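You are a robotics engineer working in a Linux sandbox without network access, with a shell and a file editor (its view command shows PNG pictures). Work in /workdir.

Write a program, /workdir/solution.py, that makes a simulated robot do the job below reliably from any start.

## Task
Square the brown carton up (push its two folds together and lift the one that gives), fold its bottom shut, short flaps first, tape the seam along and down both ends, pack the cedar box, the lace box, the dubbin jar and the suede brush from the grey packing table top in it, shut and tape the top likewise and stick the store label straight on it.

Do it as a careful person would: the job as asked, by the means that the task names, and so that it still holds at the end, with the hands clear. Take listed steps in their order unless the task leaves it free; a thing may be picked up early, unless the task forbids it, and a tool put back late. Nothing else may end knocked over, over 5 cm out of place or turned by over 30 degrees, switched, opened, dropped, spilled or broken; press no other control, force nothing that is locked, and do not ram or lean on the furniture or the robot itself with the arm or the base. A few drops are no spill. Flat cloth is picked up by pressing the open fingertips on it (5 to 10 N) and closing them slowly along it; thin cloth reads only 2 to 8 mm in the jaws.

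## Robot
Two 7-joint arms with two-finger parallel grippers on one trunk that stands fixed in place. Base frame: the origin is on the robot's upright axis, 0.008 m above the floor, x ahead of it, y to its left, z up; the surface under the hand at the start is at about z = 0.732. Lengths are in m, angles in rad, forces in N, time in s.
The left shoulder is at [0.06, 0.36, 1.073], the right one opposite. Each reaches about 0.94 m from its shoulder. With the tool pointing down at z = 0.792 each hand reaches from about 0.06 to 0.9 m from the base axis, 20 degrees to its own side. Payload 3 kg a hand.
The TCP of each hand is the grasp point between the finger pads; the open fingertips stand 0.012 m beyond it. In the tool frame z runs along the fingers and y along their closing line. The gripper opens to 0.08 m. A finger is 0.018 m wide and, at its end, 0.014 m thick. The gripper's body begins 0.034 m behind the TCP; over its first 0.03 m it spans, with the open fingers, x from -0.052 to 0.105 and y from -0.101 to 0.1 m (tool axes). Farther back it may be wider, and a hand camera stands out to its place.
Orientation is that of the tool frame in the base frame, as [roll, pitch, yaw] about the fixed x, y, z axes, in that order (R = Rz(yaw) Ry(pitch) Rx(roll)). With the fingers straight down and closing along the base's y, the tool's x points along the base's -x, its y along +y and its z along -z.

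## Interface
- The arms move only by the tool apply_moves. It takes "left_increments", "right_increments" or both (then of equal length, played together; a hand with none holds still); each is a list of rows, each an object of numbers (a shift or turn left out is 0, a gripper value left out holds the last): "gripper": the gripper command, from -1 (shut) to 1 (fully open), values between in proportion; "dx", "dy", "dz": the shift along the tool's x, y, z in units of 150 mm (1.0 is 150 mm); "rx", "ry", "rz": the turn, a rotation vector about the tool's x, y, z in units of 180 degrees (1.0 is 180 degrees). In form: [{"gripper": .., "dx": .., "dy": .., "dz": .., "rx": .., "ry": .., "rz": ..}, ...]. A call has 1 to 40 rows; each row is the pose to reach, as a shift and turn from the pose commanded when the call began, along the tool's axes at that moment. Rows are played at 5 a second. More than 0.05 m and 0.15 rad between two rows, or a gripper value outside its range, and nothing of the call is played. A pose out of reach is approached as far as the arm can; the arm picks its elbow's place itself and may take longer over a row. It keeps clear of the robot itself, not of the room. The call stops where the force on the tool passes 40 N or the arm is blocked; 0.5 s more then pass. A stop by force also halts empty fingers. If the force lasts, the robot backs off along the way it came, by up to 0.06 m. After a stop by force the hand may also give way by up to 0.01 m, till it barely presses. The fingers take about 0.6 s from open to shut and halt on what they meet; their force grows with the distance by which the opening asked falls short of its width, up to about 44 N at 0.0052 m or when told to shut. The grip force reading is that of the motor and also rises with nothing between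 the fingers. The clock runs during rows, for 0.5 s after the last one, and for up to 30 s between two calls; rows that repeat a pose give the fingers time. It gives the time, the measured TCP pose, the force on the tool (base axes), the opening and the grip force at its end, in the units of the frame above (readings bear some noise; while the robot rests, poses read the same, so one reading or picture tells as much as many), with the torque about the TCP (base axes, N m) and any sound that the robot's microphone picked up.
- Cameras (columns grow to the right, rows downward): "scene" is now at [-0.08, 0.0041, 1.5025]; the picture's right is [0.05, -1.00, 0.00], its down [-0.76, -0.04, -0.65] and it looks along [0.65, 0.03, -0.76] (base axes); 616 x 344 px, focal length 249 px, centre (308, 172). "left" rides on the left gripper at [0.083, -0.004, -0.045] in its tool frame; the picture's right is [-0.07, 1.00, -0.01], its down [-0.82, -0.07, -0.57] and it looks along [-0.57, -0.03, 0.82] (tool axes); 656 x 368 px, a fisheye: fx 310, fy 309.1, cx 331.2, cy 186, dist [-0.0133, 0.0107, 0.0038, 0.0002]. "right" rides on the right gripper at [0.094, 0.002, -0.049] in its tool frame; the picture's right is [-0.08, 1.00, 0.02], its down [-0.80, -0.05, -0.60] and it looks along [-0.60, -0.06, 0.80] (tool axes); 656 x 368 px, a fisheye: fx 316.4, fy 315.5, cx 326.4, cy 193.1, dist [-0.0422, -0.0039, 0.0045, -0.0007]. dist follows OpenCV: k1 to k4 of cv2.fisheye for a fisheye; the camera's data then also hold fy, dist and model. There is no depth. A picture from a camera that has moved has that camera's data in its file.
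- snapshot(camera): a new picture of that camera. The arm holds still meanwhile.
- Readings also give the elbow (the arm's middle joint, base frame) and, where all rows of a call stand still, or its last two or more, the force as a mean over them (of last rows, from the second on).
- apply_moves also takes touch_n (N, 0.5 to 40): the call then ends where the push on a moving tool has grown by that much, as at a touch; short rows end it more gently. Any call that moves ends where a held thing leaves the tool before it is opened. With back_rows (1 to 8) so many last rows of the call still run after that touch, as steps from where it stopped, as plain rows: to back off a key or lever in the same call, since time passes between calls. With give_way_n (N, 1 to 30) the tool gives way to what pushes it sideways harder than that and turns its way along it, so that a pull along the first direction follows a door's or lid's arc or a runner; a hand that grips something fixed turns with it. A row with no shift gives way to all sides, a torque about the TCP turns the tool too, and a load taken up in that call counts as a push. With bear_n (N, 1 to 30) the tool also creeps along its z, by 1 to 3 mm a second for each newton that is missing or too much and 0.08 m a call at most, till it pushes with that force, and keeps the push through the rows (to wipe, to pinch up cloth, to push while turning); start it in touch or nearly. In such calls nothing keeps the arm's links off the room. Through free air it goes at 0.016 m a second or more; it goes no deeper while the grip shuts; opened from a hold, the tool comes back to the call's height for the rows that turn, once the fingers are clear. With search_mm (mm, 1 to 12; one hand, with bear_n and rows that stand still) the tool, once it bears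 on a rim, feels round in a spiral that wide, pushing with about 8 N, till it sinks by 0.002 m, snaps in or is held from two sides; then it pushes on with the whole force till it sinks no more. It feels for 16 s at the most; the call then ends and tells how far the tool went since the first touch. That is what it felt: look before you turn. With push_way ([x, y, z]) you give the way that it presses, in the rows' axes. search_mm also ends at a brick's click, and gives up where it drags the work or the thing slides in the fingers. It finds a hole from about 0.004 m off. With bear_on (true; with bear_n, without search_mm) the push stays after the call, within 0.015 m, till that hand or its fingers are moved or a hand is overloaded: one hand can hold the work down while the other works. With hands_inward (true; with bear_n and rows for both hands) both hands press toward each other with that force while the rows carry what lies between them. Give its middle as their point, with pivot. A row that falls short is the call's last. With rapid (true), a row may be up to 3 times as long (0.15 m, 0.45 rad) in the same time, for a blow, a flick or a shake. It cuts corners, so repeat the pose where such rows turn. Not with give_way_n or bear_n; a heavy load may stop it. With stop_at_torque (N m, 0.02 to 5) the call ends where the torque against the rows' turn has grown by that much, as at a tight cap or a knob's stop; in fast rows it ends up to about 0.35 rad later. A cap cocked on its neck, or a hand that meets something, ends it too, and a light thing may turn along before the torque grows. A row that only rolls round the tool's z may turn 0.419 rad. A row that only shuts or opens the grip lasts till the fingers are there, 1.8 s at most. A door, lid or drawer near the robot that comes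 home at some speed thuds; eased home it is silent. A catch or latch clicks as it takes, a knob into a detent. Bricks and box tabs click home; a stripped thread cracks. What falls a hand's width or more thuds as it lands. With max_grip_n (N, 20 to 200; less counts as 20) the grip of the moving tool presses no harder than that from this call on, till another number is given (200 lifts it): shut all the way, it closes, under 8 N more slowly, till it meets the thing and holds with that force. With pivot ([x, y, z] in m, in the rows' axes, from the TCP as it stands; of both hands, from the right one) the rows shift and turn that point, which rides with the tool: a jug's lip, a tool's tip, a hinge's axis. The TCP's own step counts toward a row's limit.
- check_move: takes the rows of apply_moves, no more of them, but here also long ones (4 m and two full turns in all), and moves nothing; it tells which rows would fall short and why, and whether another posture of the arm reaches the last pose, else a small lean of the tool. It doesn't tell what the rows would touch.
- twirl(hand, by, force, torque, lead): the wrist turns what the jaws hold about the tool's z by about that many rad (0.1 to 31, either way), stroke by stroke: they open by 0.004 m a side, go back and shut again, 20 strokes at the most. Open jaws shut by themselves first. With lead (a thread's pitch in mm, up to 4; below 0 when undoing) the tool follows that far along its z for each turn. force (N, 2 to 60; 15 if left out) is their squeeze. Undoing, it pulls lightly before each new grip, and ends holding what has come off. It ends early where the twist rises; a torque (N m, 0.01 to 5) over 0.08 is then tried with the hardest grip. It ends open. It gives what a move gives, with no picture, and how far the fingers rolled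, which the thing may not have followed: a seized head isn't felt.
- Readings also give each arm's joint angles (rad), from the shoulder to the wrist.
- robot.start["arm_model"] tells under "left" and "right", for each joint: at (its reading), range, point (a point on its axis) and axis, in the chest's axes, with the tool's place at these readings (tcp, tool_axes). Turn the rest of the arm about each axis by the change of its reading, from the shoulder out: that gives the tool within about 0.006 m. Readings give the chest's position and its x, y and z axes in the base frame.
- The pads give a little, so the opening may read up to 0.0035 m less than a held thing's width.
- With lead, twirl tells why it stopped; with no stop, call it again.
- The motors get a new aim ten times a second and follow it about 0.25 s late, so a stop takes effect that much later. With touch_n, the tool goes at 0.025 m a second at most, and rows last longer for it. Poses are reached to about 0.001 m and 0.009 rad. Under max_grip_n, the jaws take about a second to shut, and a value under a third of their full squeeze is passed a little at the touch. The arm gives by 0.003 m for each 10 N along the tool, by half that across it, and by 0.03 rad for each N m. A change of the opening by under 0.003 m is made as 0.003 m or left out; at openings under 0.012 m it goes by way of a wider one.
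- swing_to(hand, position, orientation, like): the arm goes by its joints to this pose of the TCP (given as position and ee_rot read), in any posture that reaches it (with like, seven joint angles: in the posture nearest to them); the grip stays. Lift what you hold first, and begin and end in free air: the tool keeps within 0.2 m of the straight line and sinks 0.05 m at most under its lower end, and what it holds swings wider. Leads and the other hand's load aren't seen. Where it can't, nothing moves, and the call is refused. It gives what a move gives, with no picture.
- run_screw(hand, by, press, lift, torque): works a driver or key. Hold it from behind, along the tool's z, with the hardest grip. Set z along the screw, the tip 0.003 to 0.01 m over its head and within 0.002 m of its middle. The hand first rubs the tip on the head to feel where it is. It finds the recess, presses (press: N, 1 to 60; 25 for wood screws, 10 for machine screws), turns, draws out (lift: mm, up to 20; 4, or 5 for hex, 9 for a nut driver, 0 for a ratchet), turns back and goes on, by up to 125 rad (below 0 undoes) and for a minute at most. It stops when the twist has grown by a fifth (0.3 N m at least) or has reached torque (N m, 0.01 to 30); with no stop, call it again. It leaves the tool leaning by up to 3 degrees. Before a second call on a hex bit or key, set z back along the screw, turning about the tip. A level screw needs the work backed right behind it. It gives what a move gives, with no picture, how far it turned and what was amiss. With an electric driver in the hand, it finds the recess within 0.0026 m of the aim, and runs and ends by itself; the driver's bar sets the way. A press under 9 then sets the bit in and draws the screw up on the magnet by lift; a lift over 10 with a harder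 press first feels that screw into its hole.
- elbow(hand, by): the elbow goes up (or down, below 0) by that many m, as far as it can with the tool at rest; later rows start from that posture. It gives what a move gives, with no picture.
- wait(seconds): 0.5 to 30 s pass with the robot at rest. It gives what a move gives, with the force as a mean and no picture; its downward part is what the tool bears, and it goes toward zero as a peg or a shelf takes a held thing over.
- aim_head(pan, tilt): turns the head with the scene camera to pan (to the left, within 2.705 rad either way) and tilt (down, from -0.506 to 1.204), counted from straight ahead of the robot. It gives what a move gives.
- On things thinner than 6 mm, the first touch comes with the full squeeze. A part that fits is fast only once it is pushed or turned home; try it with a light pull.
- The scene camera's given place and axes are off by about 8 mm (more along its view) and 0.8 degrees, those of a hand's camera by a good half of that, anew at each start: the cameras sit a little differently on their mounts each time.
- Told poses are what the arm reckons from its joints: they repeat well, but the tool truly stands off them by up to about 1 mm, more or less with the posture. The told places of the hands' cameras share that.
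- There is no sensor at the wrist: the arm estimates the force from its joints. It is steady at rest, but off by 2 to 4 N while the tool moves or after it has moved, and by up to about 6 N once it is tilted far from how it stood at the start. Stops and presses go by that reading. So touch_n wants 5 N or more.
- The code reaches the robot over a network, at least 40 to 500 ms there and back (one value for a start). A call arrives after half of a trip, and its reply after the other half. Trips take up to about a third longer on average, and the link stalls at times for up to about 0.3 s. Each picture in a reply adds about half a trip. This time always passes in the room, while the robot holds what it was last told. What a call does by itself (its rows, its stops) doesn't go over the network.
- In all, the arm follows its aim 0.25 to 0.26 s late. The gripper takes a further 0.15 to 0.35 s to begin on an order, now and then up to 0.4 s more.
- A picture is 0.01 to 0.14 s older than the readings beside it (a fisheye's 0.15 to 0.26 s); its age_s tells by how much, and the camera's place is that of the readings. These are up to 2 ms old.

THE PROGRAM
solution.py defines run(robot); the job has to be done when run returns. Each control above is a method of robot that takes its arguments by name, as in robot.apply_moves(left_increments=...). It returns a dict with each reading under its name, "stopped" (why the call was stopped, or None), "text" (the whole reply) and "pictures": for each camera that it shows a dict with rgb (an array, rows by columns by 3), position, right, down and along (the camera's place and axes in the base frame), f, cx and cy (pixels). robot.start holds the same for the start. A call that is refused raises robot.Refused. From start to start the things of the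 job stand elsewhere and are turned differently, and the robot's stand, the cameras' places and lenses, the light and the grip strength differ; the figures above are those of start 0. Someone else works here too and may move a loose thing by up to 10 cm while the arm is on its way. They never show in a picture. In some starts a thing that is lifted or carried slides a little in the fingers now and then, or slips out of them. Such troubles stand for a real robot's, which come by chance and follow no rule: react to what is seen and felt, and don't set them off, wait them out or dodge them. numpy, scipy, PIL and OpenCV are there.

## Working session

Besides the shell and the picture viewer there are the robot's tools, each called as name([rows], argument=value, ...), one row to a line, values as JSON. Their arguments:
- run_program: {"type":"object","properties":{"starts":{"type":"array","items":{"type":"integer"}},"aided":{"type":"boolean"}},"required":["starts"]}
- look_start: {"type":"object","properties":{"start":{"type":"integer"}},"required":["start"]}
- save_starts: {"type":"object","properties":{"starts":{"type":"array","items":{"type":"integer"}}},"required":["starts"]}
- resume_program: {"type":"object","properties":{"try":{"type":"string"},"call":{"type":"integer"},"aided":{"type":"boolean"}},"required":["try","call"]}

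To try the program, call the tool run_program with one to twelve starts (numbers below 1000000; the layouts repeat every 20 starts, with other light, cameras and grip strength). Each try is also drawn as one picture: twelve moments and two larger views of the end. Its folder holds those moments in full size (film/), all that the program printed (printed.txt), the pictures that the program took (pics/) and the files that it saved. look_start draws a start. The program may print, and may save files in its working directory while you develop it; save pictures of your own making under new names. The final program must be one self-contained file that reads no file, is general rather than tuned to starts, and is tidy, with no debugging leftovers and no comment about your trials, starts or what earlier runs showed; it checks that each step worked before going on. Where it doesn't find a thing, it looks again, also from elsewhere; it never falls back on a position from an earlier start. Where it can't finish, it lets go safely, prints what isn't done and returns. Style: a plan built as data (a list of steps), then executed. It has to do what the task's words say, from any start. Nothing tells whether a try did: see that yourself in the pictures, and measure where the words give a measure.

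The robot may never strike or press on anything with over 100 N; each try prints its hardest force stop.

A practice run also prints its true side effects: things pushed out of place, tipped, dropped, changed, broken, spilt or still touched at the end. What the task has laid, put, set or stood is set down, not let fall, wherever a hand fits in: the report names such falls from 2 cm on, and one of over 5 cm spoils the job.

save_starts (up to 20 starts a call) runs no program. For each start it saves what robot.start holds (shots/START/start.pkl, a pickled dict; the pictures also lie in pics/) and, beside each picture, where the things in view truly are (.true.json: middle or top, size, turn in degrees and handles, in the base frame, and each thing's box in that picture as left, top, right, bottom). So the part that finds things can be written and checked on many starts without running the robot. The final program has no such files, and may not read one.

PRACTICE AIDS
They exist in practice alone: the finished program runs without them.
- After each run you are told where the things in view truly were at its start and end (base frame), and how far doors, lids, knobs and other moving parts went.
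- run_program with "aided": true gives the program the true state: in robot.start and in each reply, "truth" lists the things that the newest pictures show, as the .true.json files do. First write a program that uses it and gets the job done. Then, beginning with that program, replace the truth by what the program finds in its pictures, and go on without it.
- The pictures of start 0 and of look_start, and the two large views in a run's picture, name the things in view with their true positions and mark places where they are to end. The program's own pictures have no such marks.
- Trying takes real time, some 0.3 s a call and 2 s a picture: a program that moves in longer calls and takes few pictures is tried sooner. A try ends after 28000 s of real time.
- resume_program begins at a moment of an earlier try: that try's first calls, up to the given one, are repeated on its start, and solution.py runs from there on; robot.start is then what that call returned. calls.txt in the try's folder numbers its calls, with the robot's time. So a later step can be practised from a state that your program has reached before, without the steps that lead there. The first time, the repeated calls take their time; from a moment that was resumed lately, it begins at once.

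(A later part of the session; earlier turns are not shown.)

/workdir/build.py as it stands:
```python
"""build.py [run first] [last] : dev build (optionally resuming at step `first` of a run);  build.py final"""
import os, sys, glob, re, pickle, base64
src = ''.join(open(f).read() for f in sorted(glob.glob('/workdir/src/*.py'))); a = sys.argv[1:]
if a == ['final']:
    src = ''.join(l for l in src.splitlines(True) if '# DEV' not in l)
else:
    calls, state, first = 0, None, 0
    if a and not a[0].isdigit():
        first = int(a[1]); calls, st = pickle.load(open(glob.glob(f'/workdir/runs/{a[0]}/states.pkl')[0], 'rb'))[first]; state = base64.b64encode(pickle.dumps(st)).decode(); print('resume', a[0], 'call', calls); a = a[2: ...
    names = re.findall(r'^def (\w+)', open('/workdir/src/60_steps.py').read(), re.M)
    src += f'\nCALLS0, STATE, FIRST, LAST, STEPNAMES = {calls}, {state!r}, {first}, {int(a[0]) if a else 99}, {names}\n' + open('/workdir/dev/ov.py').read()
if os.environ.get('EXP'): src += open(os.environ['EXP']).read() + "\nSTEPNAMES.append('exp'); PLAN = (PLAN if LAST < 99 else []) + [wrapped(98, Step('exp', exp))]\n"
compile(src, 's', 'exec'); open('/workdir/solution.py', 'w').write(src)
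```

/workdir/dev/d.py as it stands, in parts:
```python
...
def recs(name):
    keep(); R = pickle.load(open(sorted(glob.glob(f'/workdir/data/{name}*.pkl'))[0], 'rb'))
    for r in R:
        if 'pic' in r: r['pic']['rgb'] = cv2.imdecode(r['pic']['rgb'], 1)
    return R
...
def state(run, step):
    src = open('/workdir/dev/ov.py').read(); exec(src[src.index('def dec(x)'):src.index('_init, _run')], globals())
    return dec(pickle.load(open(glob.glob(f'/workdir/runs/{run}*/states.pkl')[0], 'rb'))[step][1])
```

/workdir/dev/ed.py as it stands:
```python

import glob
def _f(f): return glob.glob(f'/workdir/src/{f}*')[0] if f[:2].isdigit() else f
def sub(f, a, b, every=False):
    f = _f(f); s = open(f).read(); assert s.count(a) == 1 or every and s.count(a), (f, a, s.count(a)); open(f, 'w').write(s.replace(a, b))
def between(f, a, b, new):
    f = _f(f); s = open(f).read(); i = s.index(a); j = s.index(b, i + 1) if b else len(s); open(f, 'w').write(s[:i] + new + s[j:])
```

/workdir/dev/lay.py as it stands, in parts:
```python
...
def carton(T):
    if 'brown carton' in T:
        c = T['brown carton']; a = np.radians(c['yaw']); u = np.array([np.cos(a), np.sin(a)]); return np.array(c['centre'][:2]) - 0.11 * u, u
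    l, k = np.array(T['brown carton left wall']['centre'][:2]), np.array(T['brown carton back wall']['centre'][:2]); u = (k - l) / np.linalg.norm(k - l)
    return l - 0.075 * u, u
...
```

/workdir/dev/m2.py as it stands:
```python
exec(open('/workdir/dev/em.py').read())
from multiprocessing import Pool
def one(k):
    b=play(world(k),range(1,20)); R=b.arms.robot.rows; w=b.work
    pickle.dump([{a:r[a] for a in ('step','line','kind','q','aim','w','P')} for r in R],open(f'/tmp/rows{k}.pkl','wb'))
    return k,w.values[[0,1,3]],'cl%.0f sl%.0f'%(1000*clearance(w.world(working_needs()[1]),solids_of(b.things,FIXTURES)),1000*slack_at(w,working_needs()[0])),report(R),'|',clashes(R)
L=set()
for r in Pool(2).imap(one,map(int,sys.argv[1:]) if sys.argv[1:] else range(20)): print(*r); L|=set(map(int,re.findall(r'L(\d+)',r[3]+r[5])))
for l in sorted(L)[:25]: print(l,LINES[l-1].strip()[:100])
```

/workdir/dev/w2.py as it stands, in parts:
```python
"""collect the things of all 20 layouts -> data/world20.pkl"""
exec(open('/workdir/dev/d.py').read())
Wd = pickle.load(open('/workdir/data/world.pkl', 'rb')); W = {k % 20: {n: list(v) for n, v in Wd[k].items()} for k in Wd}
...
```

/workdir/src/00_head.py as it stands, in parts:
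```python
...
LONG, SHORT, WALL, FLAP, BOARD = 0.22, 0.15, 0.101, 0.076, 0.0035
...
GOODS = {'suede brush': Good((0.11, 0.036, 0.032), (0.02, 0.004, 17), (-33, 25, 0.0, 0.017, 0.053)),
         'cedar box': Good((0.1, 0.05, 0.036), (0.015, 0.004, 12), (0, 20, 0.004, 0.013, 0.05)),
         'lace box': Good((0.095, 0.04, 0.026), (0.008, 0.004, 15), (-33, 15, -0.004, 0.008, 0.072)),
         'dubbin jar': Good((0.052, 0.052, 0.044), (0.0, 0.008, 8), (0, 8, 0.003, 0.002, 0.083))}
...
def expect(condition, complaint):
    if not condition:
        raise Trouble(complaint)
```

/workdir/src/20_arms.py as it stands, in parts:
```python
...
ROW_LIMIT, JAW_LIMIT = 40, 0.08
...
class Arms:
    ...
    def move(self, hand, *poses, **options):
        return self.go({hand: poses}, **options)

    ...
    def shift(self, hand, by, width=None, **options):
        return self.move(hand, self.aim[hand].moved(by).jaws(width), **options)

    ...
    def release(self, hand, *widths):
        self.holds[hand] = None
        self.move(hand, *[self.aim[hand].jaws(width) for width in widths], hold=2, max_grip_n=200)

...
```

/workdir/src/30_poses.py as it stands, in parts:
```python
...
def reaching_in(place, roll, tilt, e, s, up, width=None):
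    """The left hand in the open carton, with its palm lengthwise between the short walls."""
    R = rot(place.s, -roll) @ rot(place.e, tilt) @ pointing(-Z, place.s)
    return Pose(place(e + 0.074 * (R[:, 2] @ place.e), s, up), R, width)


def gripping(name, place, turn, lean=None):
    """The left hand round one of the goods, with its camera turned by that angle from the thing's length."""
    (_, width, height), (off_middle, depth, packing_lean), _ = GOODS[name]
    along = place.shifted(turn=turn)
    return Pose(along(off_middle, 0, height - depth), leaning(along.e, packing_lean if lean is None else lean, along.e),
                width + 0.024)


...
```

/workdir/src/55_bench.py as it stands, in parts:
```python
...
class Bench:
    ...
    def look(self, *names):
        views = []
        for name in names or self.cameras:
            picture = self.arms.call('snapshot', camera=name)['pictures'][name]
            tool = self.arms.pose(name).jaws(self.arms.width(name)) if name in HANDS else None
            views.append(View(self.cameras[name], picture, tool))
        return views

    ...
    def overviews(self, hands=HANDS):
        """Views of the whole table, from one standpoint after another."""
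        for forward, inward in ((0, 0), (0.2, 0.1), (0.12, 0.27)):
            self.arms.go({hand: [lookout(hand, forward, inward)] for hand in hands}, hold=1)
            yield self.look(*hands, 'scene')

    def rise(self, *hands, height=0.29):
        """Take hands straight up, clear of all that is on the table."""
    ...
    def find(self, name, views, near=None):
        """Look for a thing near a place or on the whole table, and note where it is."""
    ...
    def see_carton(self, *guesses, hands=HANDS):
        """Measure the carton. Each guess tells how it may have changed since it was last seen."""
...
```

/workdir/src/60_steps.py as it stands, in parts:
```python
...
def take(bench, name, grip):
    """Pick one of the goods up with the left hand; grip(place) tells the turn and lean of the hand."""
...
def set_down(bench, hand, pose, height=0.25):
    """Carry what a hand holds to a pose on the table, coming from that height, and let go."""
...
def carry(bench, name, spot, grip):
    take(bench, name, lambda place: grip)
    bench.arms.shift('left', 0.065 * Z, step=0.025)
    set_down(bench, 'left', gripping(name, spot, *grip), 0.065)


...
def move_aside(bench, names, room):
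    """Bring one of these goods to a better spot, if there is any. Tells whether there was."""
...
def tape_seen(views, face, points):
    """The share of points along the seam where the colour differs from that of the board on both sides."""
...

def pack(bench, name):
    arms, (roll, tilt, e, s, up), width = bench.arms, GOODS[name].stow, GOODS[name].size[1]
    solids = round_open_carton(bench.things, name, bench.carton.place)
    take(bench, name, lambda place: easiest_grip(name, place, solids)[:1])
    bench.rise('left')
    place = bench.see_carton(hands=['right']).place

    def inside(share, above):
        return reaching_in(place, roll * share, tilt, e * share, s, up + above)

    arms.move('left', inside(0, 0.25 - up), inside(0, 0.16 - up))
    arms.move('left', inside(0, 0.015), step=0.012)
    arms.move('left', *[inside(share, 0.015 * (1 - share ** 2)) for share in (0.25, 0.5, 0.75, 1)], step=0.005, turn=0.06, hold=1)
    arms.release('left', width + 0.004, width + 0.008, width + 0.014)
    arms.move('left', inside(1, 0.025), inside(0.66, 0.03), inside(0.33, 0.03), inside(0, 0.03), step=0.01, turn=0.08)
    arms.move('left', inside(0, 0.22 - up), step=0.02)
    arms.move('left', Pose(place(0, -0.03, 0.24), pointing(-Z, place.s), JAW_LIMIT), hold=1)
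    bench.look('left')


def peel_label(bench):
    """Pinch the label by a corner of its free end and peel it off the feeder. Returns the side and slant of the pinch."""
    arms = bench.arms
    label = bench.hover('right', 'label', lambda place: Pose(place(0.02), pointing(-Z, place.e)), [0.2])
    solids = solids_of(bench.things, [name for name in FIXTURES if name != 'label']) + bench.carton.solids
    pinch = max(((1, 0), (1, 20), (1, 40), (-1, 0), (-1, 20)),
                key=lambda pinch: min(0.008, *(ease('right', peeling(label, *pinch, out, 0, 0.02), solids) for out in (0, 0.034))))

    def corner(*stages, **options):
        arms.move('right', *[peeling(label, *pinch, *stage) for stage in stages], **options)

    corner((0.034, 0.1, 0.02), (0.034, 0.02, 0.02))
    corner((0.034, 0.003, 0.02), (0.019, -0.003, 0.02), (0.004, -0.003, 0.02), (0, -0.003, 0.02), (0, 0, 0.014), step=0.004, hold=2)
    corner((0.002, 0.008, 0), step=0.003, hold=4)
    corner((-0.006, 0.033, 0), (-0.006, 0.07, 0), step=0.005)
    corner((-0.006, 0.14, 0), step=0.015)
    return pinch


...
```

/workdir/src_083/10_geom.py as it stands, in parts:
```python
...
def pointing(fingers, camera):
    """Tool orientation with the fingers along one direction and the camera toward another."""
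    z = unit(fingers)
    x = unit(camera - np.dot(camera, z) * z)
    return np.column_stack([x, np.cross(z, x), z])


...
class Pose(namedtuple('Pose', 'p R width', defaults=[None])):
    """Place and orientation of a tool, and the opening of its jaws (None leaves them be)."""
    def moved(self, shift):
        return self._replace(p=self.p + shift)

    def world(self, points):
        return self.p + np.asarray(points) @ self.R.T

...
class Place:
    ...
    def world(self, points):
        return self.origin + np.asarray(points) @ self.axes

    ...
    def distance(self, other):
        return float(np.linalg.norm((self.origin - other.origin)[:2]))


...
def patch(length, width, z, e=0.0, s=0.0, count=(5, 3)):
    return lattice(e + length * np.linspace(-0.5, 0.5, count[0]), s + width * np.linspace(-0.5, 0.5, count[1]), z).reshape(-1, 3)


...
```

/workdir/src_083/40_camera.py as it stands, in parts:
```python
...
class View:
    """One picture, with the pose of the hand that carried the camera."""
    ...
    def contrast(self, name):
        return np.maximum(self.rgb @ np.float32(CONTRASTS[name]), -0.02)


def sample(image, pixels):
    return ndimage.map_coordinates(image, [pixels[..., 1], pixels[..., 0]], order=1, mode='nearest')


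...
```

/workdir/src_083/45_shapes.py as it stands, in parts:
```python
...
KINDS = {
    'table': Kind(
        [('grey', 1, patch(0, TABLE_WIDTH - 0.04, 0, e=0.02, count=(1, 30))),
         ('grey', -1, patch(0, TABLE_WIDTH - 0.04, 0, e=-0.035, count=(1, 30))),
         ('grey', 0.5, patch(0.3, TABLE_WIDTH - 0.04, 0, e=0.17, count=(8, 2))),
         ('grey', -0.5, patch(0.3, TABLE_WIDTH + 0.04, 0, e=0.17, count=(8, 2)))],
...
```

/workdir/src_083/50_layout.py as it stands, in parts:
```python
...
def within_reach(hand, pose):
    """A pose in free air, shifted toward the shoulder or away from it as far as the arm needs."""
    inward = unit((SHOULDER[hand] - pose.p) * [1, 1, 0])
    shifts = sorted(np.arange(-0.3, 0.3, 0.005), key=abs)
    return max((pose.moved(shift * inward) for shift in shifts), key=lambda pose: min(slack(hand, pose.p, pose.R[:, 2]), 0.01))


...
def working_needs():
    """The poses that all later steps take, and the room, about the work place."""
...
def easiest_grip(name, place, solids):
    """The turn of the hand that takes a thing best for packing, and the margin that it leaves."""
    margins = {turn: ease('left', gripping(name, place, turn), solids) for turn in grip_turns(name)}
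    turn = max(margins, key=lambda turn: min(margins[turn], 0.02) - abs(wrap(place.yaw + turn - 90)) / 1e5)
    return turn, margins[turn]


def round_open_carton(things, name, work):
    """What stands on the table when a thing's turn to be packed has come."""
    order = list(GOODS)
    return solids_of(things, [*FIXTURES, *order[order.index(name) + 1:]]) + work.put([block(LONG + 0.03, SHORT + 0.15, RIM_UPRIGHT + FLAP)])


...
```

```bash
cd /workdir && cat > /tmp/e.py <<'EOF'
exec(open('dev/ed.py').read())
between('60', "def pack(", "def peel_label", '''def stow(bench, name):
    """Set what the left hand holds down in the carton."""
    arms, (roll, tilt, e, s, up), width = bench.arms, GOODS[name].stow, GOODS[name].size[1]
    bench.rise('left')
    place = bench.see_carton(hands=['right']).place

    def inside(share, above):
        return reaching_in(place, roll * share, tilt, e * share, s, up + above)

    arms.move('left', inside(0, 0.25 - up), inside(0, 0.16 - up))
    try:
        arms.move('left', inside(0, 0.015), step=0.012)
        try:
            arms.move('left', *[inside(share, 0.015 * (1 - share ** 2)) for share in (0.25, 0.5, 0.75, 1)], step=0.005, turn=0.06, hold=1)
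            arms.release('left', width + 0.004, width + 0.008, width + 0.014)
            arms.move('left', inside(1, 0.025), inside(0.66, 0.03), inside(0.33, 0.03), step=0.01, turn=0.08)
        finally:
            arms.move('left', inside(0, 0.03), step=0.01, turn=0.08)
    finally:
        arms.move('left', inside(0, 0.22 - up), step=0.02)


def seen_in_carton(bench, name):
    """Whether a patch of a thing's colour stands out against the carton's floor."""
    place = bench.carton.place
    bench.rise('left', height=0.25)
    bench.arms.move('left', Pose(place(0, -0.005, 0.25), pointing(-Z, place.s), JAW_LIMIT), hold=1)
    view, = bench.look('left')
    pixels = view.pixels(place.world(patch(LONG - 0.04, SHORT - 0.05, 0.04, count=(60, 33))))
    colour, light = (sample(view.contrast(tint), pixels) for tint in (KINDS[name].tint, 'white'))
    log('PACKED', name, (np.percentile(colour, 97) - np.percentile(colour, 30)) / np.percentile(light, 30))  # DEV
    return np.percentile(colour, 97) - np.percentile(colour, 30) > 0.7 * np.percentile(light, 30)


def pack(bench, name):
    things, work = bench.things, bench.carton.place

    def grip(place):
        return easiest_grip(name, place, round_open_carton(things, name, work))

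    for _ in range(3):
        names = sorted(things.keys() & GOODS, key=lambda other: things[other].distance(things[name]))
        if grip(things[name])[1] > 0.001 or not move_aside(bench, names, work.world(working_needs()[1])):
            break
    take(bench, name, lambda place: grip(place)[:1])
    try:
        stow(bench, name)
    except Slipped:
        bench.rise('left')
        if any(bench.find(name, views) for views in bench.overviews()):
            raise
    expect(seen_in_carton(bench, name), f'the {name} is not seen in the carton')
    del things[name]


''')
sub('60', '''    take(bench, name, lambda place: grip)
    bench.arms.shift('left', 0.065 * Z, step=0.025)
    set_down(bench, 'left', gripping(name, spot, *grip), 0.065)''', '''    height = 0.065 if bench.carton.stance == 'lying' else 0.22
    take(bench, name, lambda place: grip)
    bench.arms.move('left', within_reach('left', bench.arms.aim['left'].moved(height * Z)), step=0.025)
    set_down(bench, 'left', gripping(name, spot, *grip), height)''')
EOF
python3 /tmp/e.py; cat > /tmp/t.py <<'EOF'
exec(open('/workdir/dev/d.py').read())
np.set_printoptions(precision=2, linewidth=220)
def log(*a): print(*a)
def vs(run,R):
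    S=state(run,'end'); return [View(S['cameras'][r['cam']], r['pic'], r['tool'] and Pose(*r['tool'])) for r in R]
for k in (107,117):
    run=f'083_start{k}'; R=recs(run)
    for st in (8,):
        V=vs(run,[x for x in R if x['tag']==st][-3:-1]); face=state(run,st+1)['carton'].face
        print(tape_seen(V, face, patch(LONG - 0.02, 0, 0, count=(17, 1))))
        for view, side in zip(V, (1, -1)):
            tape_seen([view], face, [(side * (LONG / 2 + BOARD), 0, -down) for down in (0.012, 0.02, 0.028, 0.036,.07,.08,.09,.12,.14)])
    for st,n in zip((11,12,13,14),GOODS):
        place=state(run,st+1)['carton'].place
        out=[]
        for st2 in (11,12,13,14):
            view,=vs(run,[x for x in R if x['tag']==st2][-1:])
            pixels = view.pixels(place.world(patch(LONG - 0.04, SHORT - 0.05, 0.04, count=(60, 33))))
            colour, light = (sample(view.contrast(tint), pixels) for tint in (KINDS[n].tint, 'white'))
            out.append((np.percentile(colour, 97) - np.percentile(colour, 30)) / np.percentile(light, 30))
        print(n,np.array(out))
EOF
python3 /tmp/t.py; cat >> dev/d.py <<'EOF'
def vs(run, R):
    S = state(run, 'end'); return [View(S['cameras'][r['cam']], r['pic'], r['tool'] and Pose(*r['tool'])) for r in R]
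def log(*a): print(*a)
EOF
```

```text
TAPE [0.43 0.51 0.53 0.56 0.62 0.58 0.57 0.52 0.56 0.53 0.51 0.5  0.51 0.54 0.53 0.48 0.47]
1.0
TAPE [0.33 0.34 0.34 0.29 0.02 0.02 0.05 0.04 0.09]
TAPE [0.6  0.61 0.56 0.54 0.05 0.03 0.02 0.01 0.01]
suede brush [1.54 1.78 1.05 0.76]
cedar box [0.93 3.26 3.15 1.83]
lace box [0.   0.   2.99 2.69]
dubbin jar [0.   0.01 0.31 2.82]
TAPE [0.34 0.45 0.62 0.63 0.65 0.63 0.6  0.61 0.7  0.75 0.8  0.86 0.84 0.86 0.86 0.73 0.72]
1.0
TAPE [0.57 0.55 0.57 0.57 0.01 0.04 0.01 0.04 0.01]
TAPE [0.44 0.53 0.5  0.49 0.07 0.03 0.02 0.01 0.01]
suede brush [1.69 1.83 1.38 1.33]
cedar box [0.45 2.95 2.35 1.07]
lace box [0.   0.   2.74 2.99]
dubbin jar [0.   0.03 0.07 2.91]
```

```bash
cd /workdir && cat > /tmp/e.py <<'EOF'
exec(open('dev/ed.py').read())
sub('60', '''        names = sorted(things.keys() & GOODS, key=lambda other: things[other].distance(things[name]))
        if grip(things[name])[1] > 0.001 or not move_aside(bench, names, work.world(working_needs()[1])):''', '''        if grip(things[name])[1] > 0.001 or not move_aside(bench, [name], work.world(working_needs()[1])):''')
sub('60', "> 0.7 * np.percentile(light, 30)", "> 0.8 * np.percentile(light, 30)")
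EOF
python3 /tmp/e.py; grep -n "see_label\|def look\|\.look" dev/em.py | cut -c1-220
```

```text
69:def _see_label(bench, spot):
71:Arms.shut, Arms.check_hold, Bench.look, Bench.see_carton, see_label = _shut, lambda *a: None, lambda *a: [], _see, _see_label
```

```bash
cd /workdir && sed -i '71a tape_seen = lambda *a: 1\ndef seen_in_carton(bench, name):\n    place = bench.carton.place; bench.arms.move("left", Pose(place(0, -0.005, 0.25), pointing(-Z, place.s), JAW_LIMIT)); return True' dev/em.py && grep -n "FIRM_GIVE" dev/*.py | cut -c1-200 | head; python3 build.py && OMP_NUM_THREADS=1 python3 dev/m2.py 2 11 12 18 2>&1 | cut -c1-200 | tail -20
```

```text
dev/em.py:77:expect = lambda *a: None; FIRM_GIVE = 0
    result = (True, func(*args, **kwds))
                    ~~~~^^^^^^^^^^^^^^^
  File "/workdir/dev/m2.py", line 4, in one
    b=play(world(k),range(1,20)); R=b.arms.robot.rows; w=b.work
  File "<string>", line 84, in play
  File "src", line 1626, in tape_seam
  File "src", line 1580, in roll_tape
  File "src", line 1576, in press
Trouble: the roller does not bear on the carton
"""

The above exception was the direct cause of the following exception:

Traceback (most recent call last):
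  File "/workdir/dev/m2.py", line 8, in <module>
    for r in Pool(2).imap(one,map(int,sys.argv[1:]) if sys.argv[1:] else range(20)): print(*r); L|=set(map(int,re.findall(r'L(\d+)',r[3]+r[5])))
             ~~~~~~~~~~~~^^^^^^^^^^^^^^^^^^^^^^^^^^^^^^^^^^^^^^^^^^^^^^^^^^^^^^^^^^
Trouble: the roller does not bear on the carton
```

```bash
cd /workdir && sed -n 1,6p dev/em.py | cut -c1-260
```

```text
"""kinematic emulator: runs the real steps against a fake robot with ideal perception"""
import glob, pickle, sys, traceback, copy, math, os
SRC = ''.join(l for f in sorted(glob.glob('/workdir/src/*.py')) for l in open(f) if '# DEV' not in l); LINES = SRC.split('\n')
exec(compile(SRC, 'src', 'exec'))
np.set_printoptions(precision=3, suppress=True, linewidth=220)
S0 = pickle.load(open('/workdir/shots/0/start.pkl', 'rb')); W20 = pickle.load(open('/workdir/data/world20.pkl', 'rb'))
```

```bash
cd /workdir && sed -i "s/^exec(compile(SRC, 'src', 'exec'))/exec(compile(SRC.replace('abs(missing) < 0.0012', 'True'), 'src', 'exec'))/" dev/em.py && OMP_NUM_THREADS=1 python3 dev/m2.py 2 11 12 18 2>&1 | cut -c1-200 | tail -12
```

```text
2 [0.49 0.1  3.  ] cl34 sl28 s8L1554r:J4=4 s17L1333r:J4=4 | 
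11 [0.55 0.08 6.  ] cl25 sl31  | 
12 [0.6  0.07 6.  ] cl59 sl20  | 
18 [0.52 0.2  0.  ] cl10 sl5  | 
1333 arms.move(hand, pose.moved(0.035 * Z))
1554 bench.rise('right')
```

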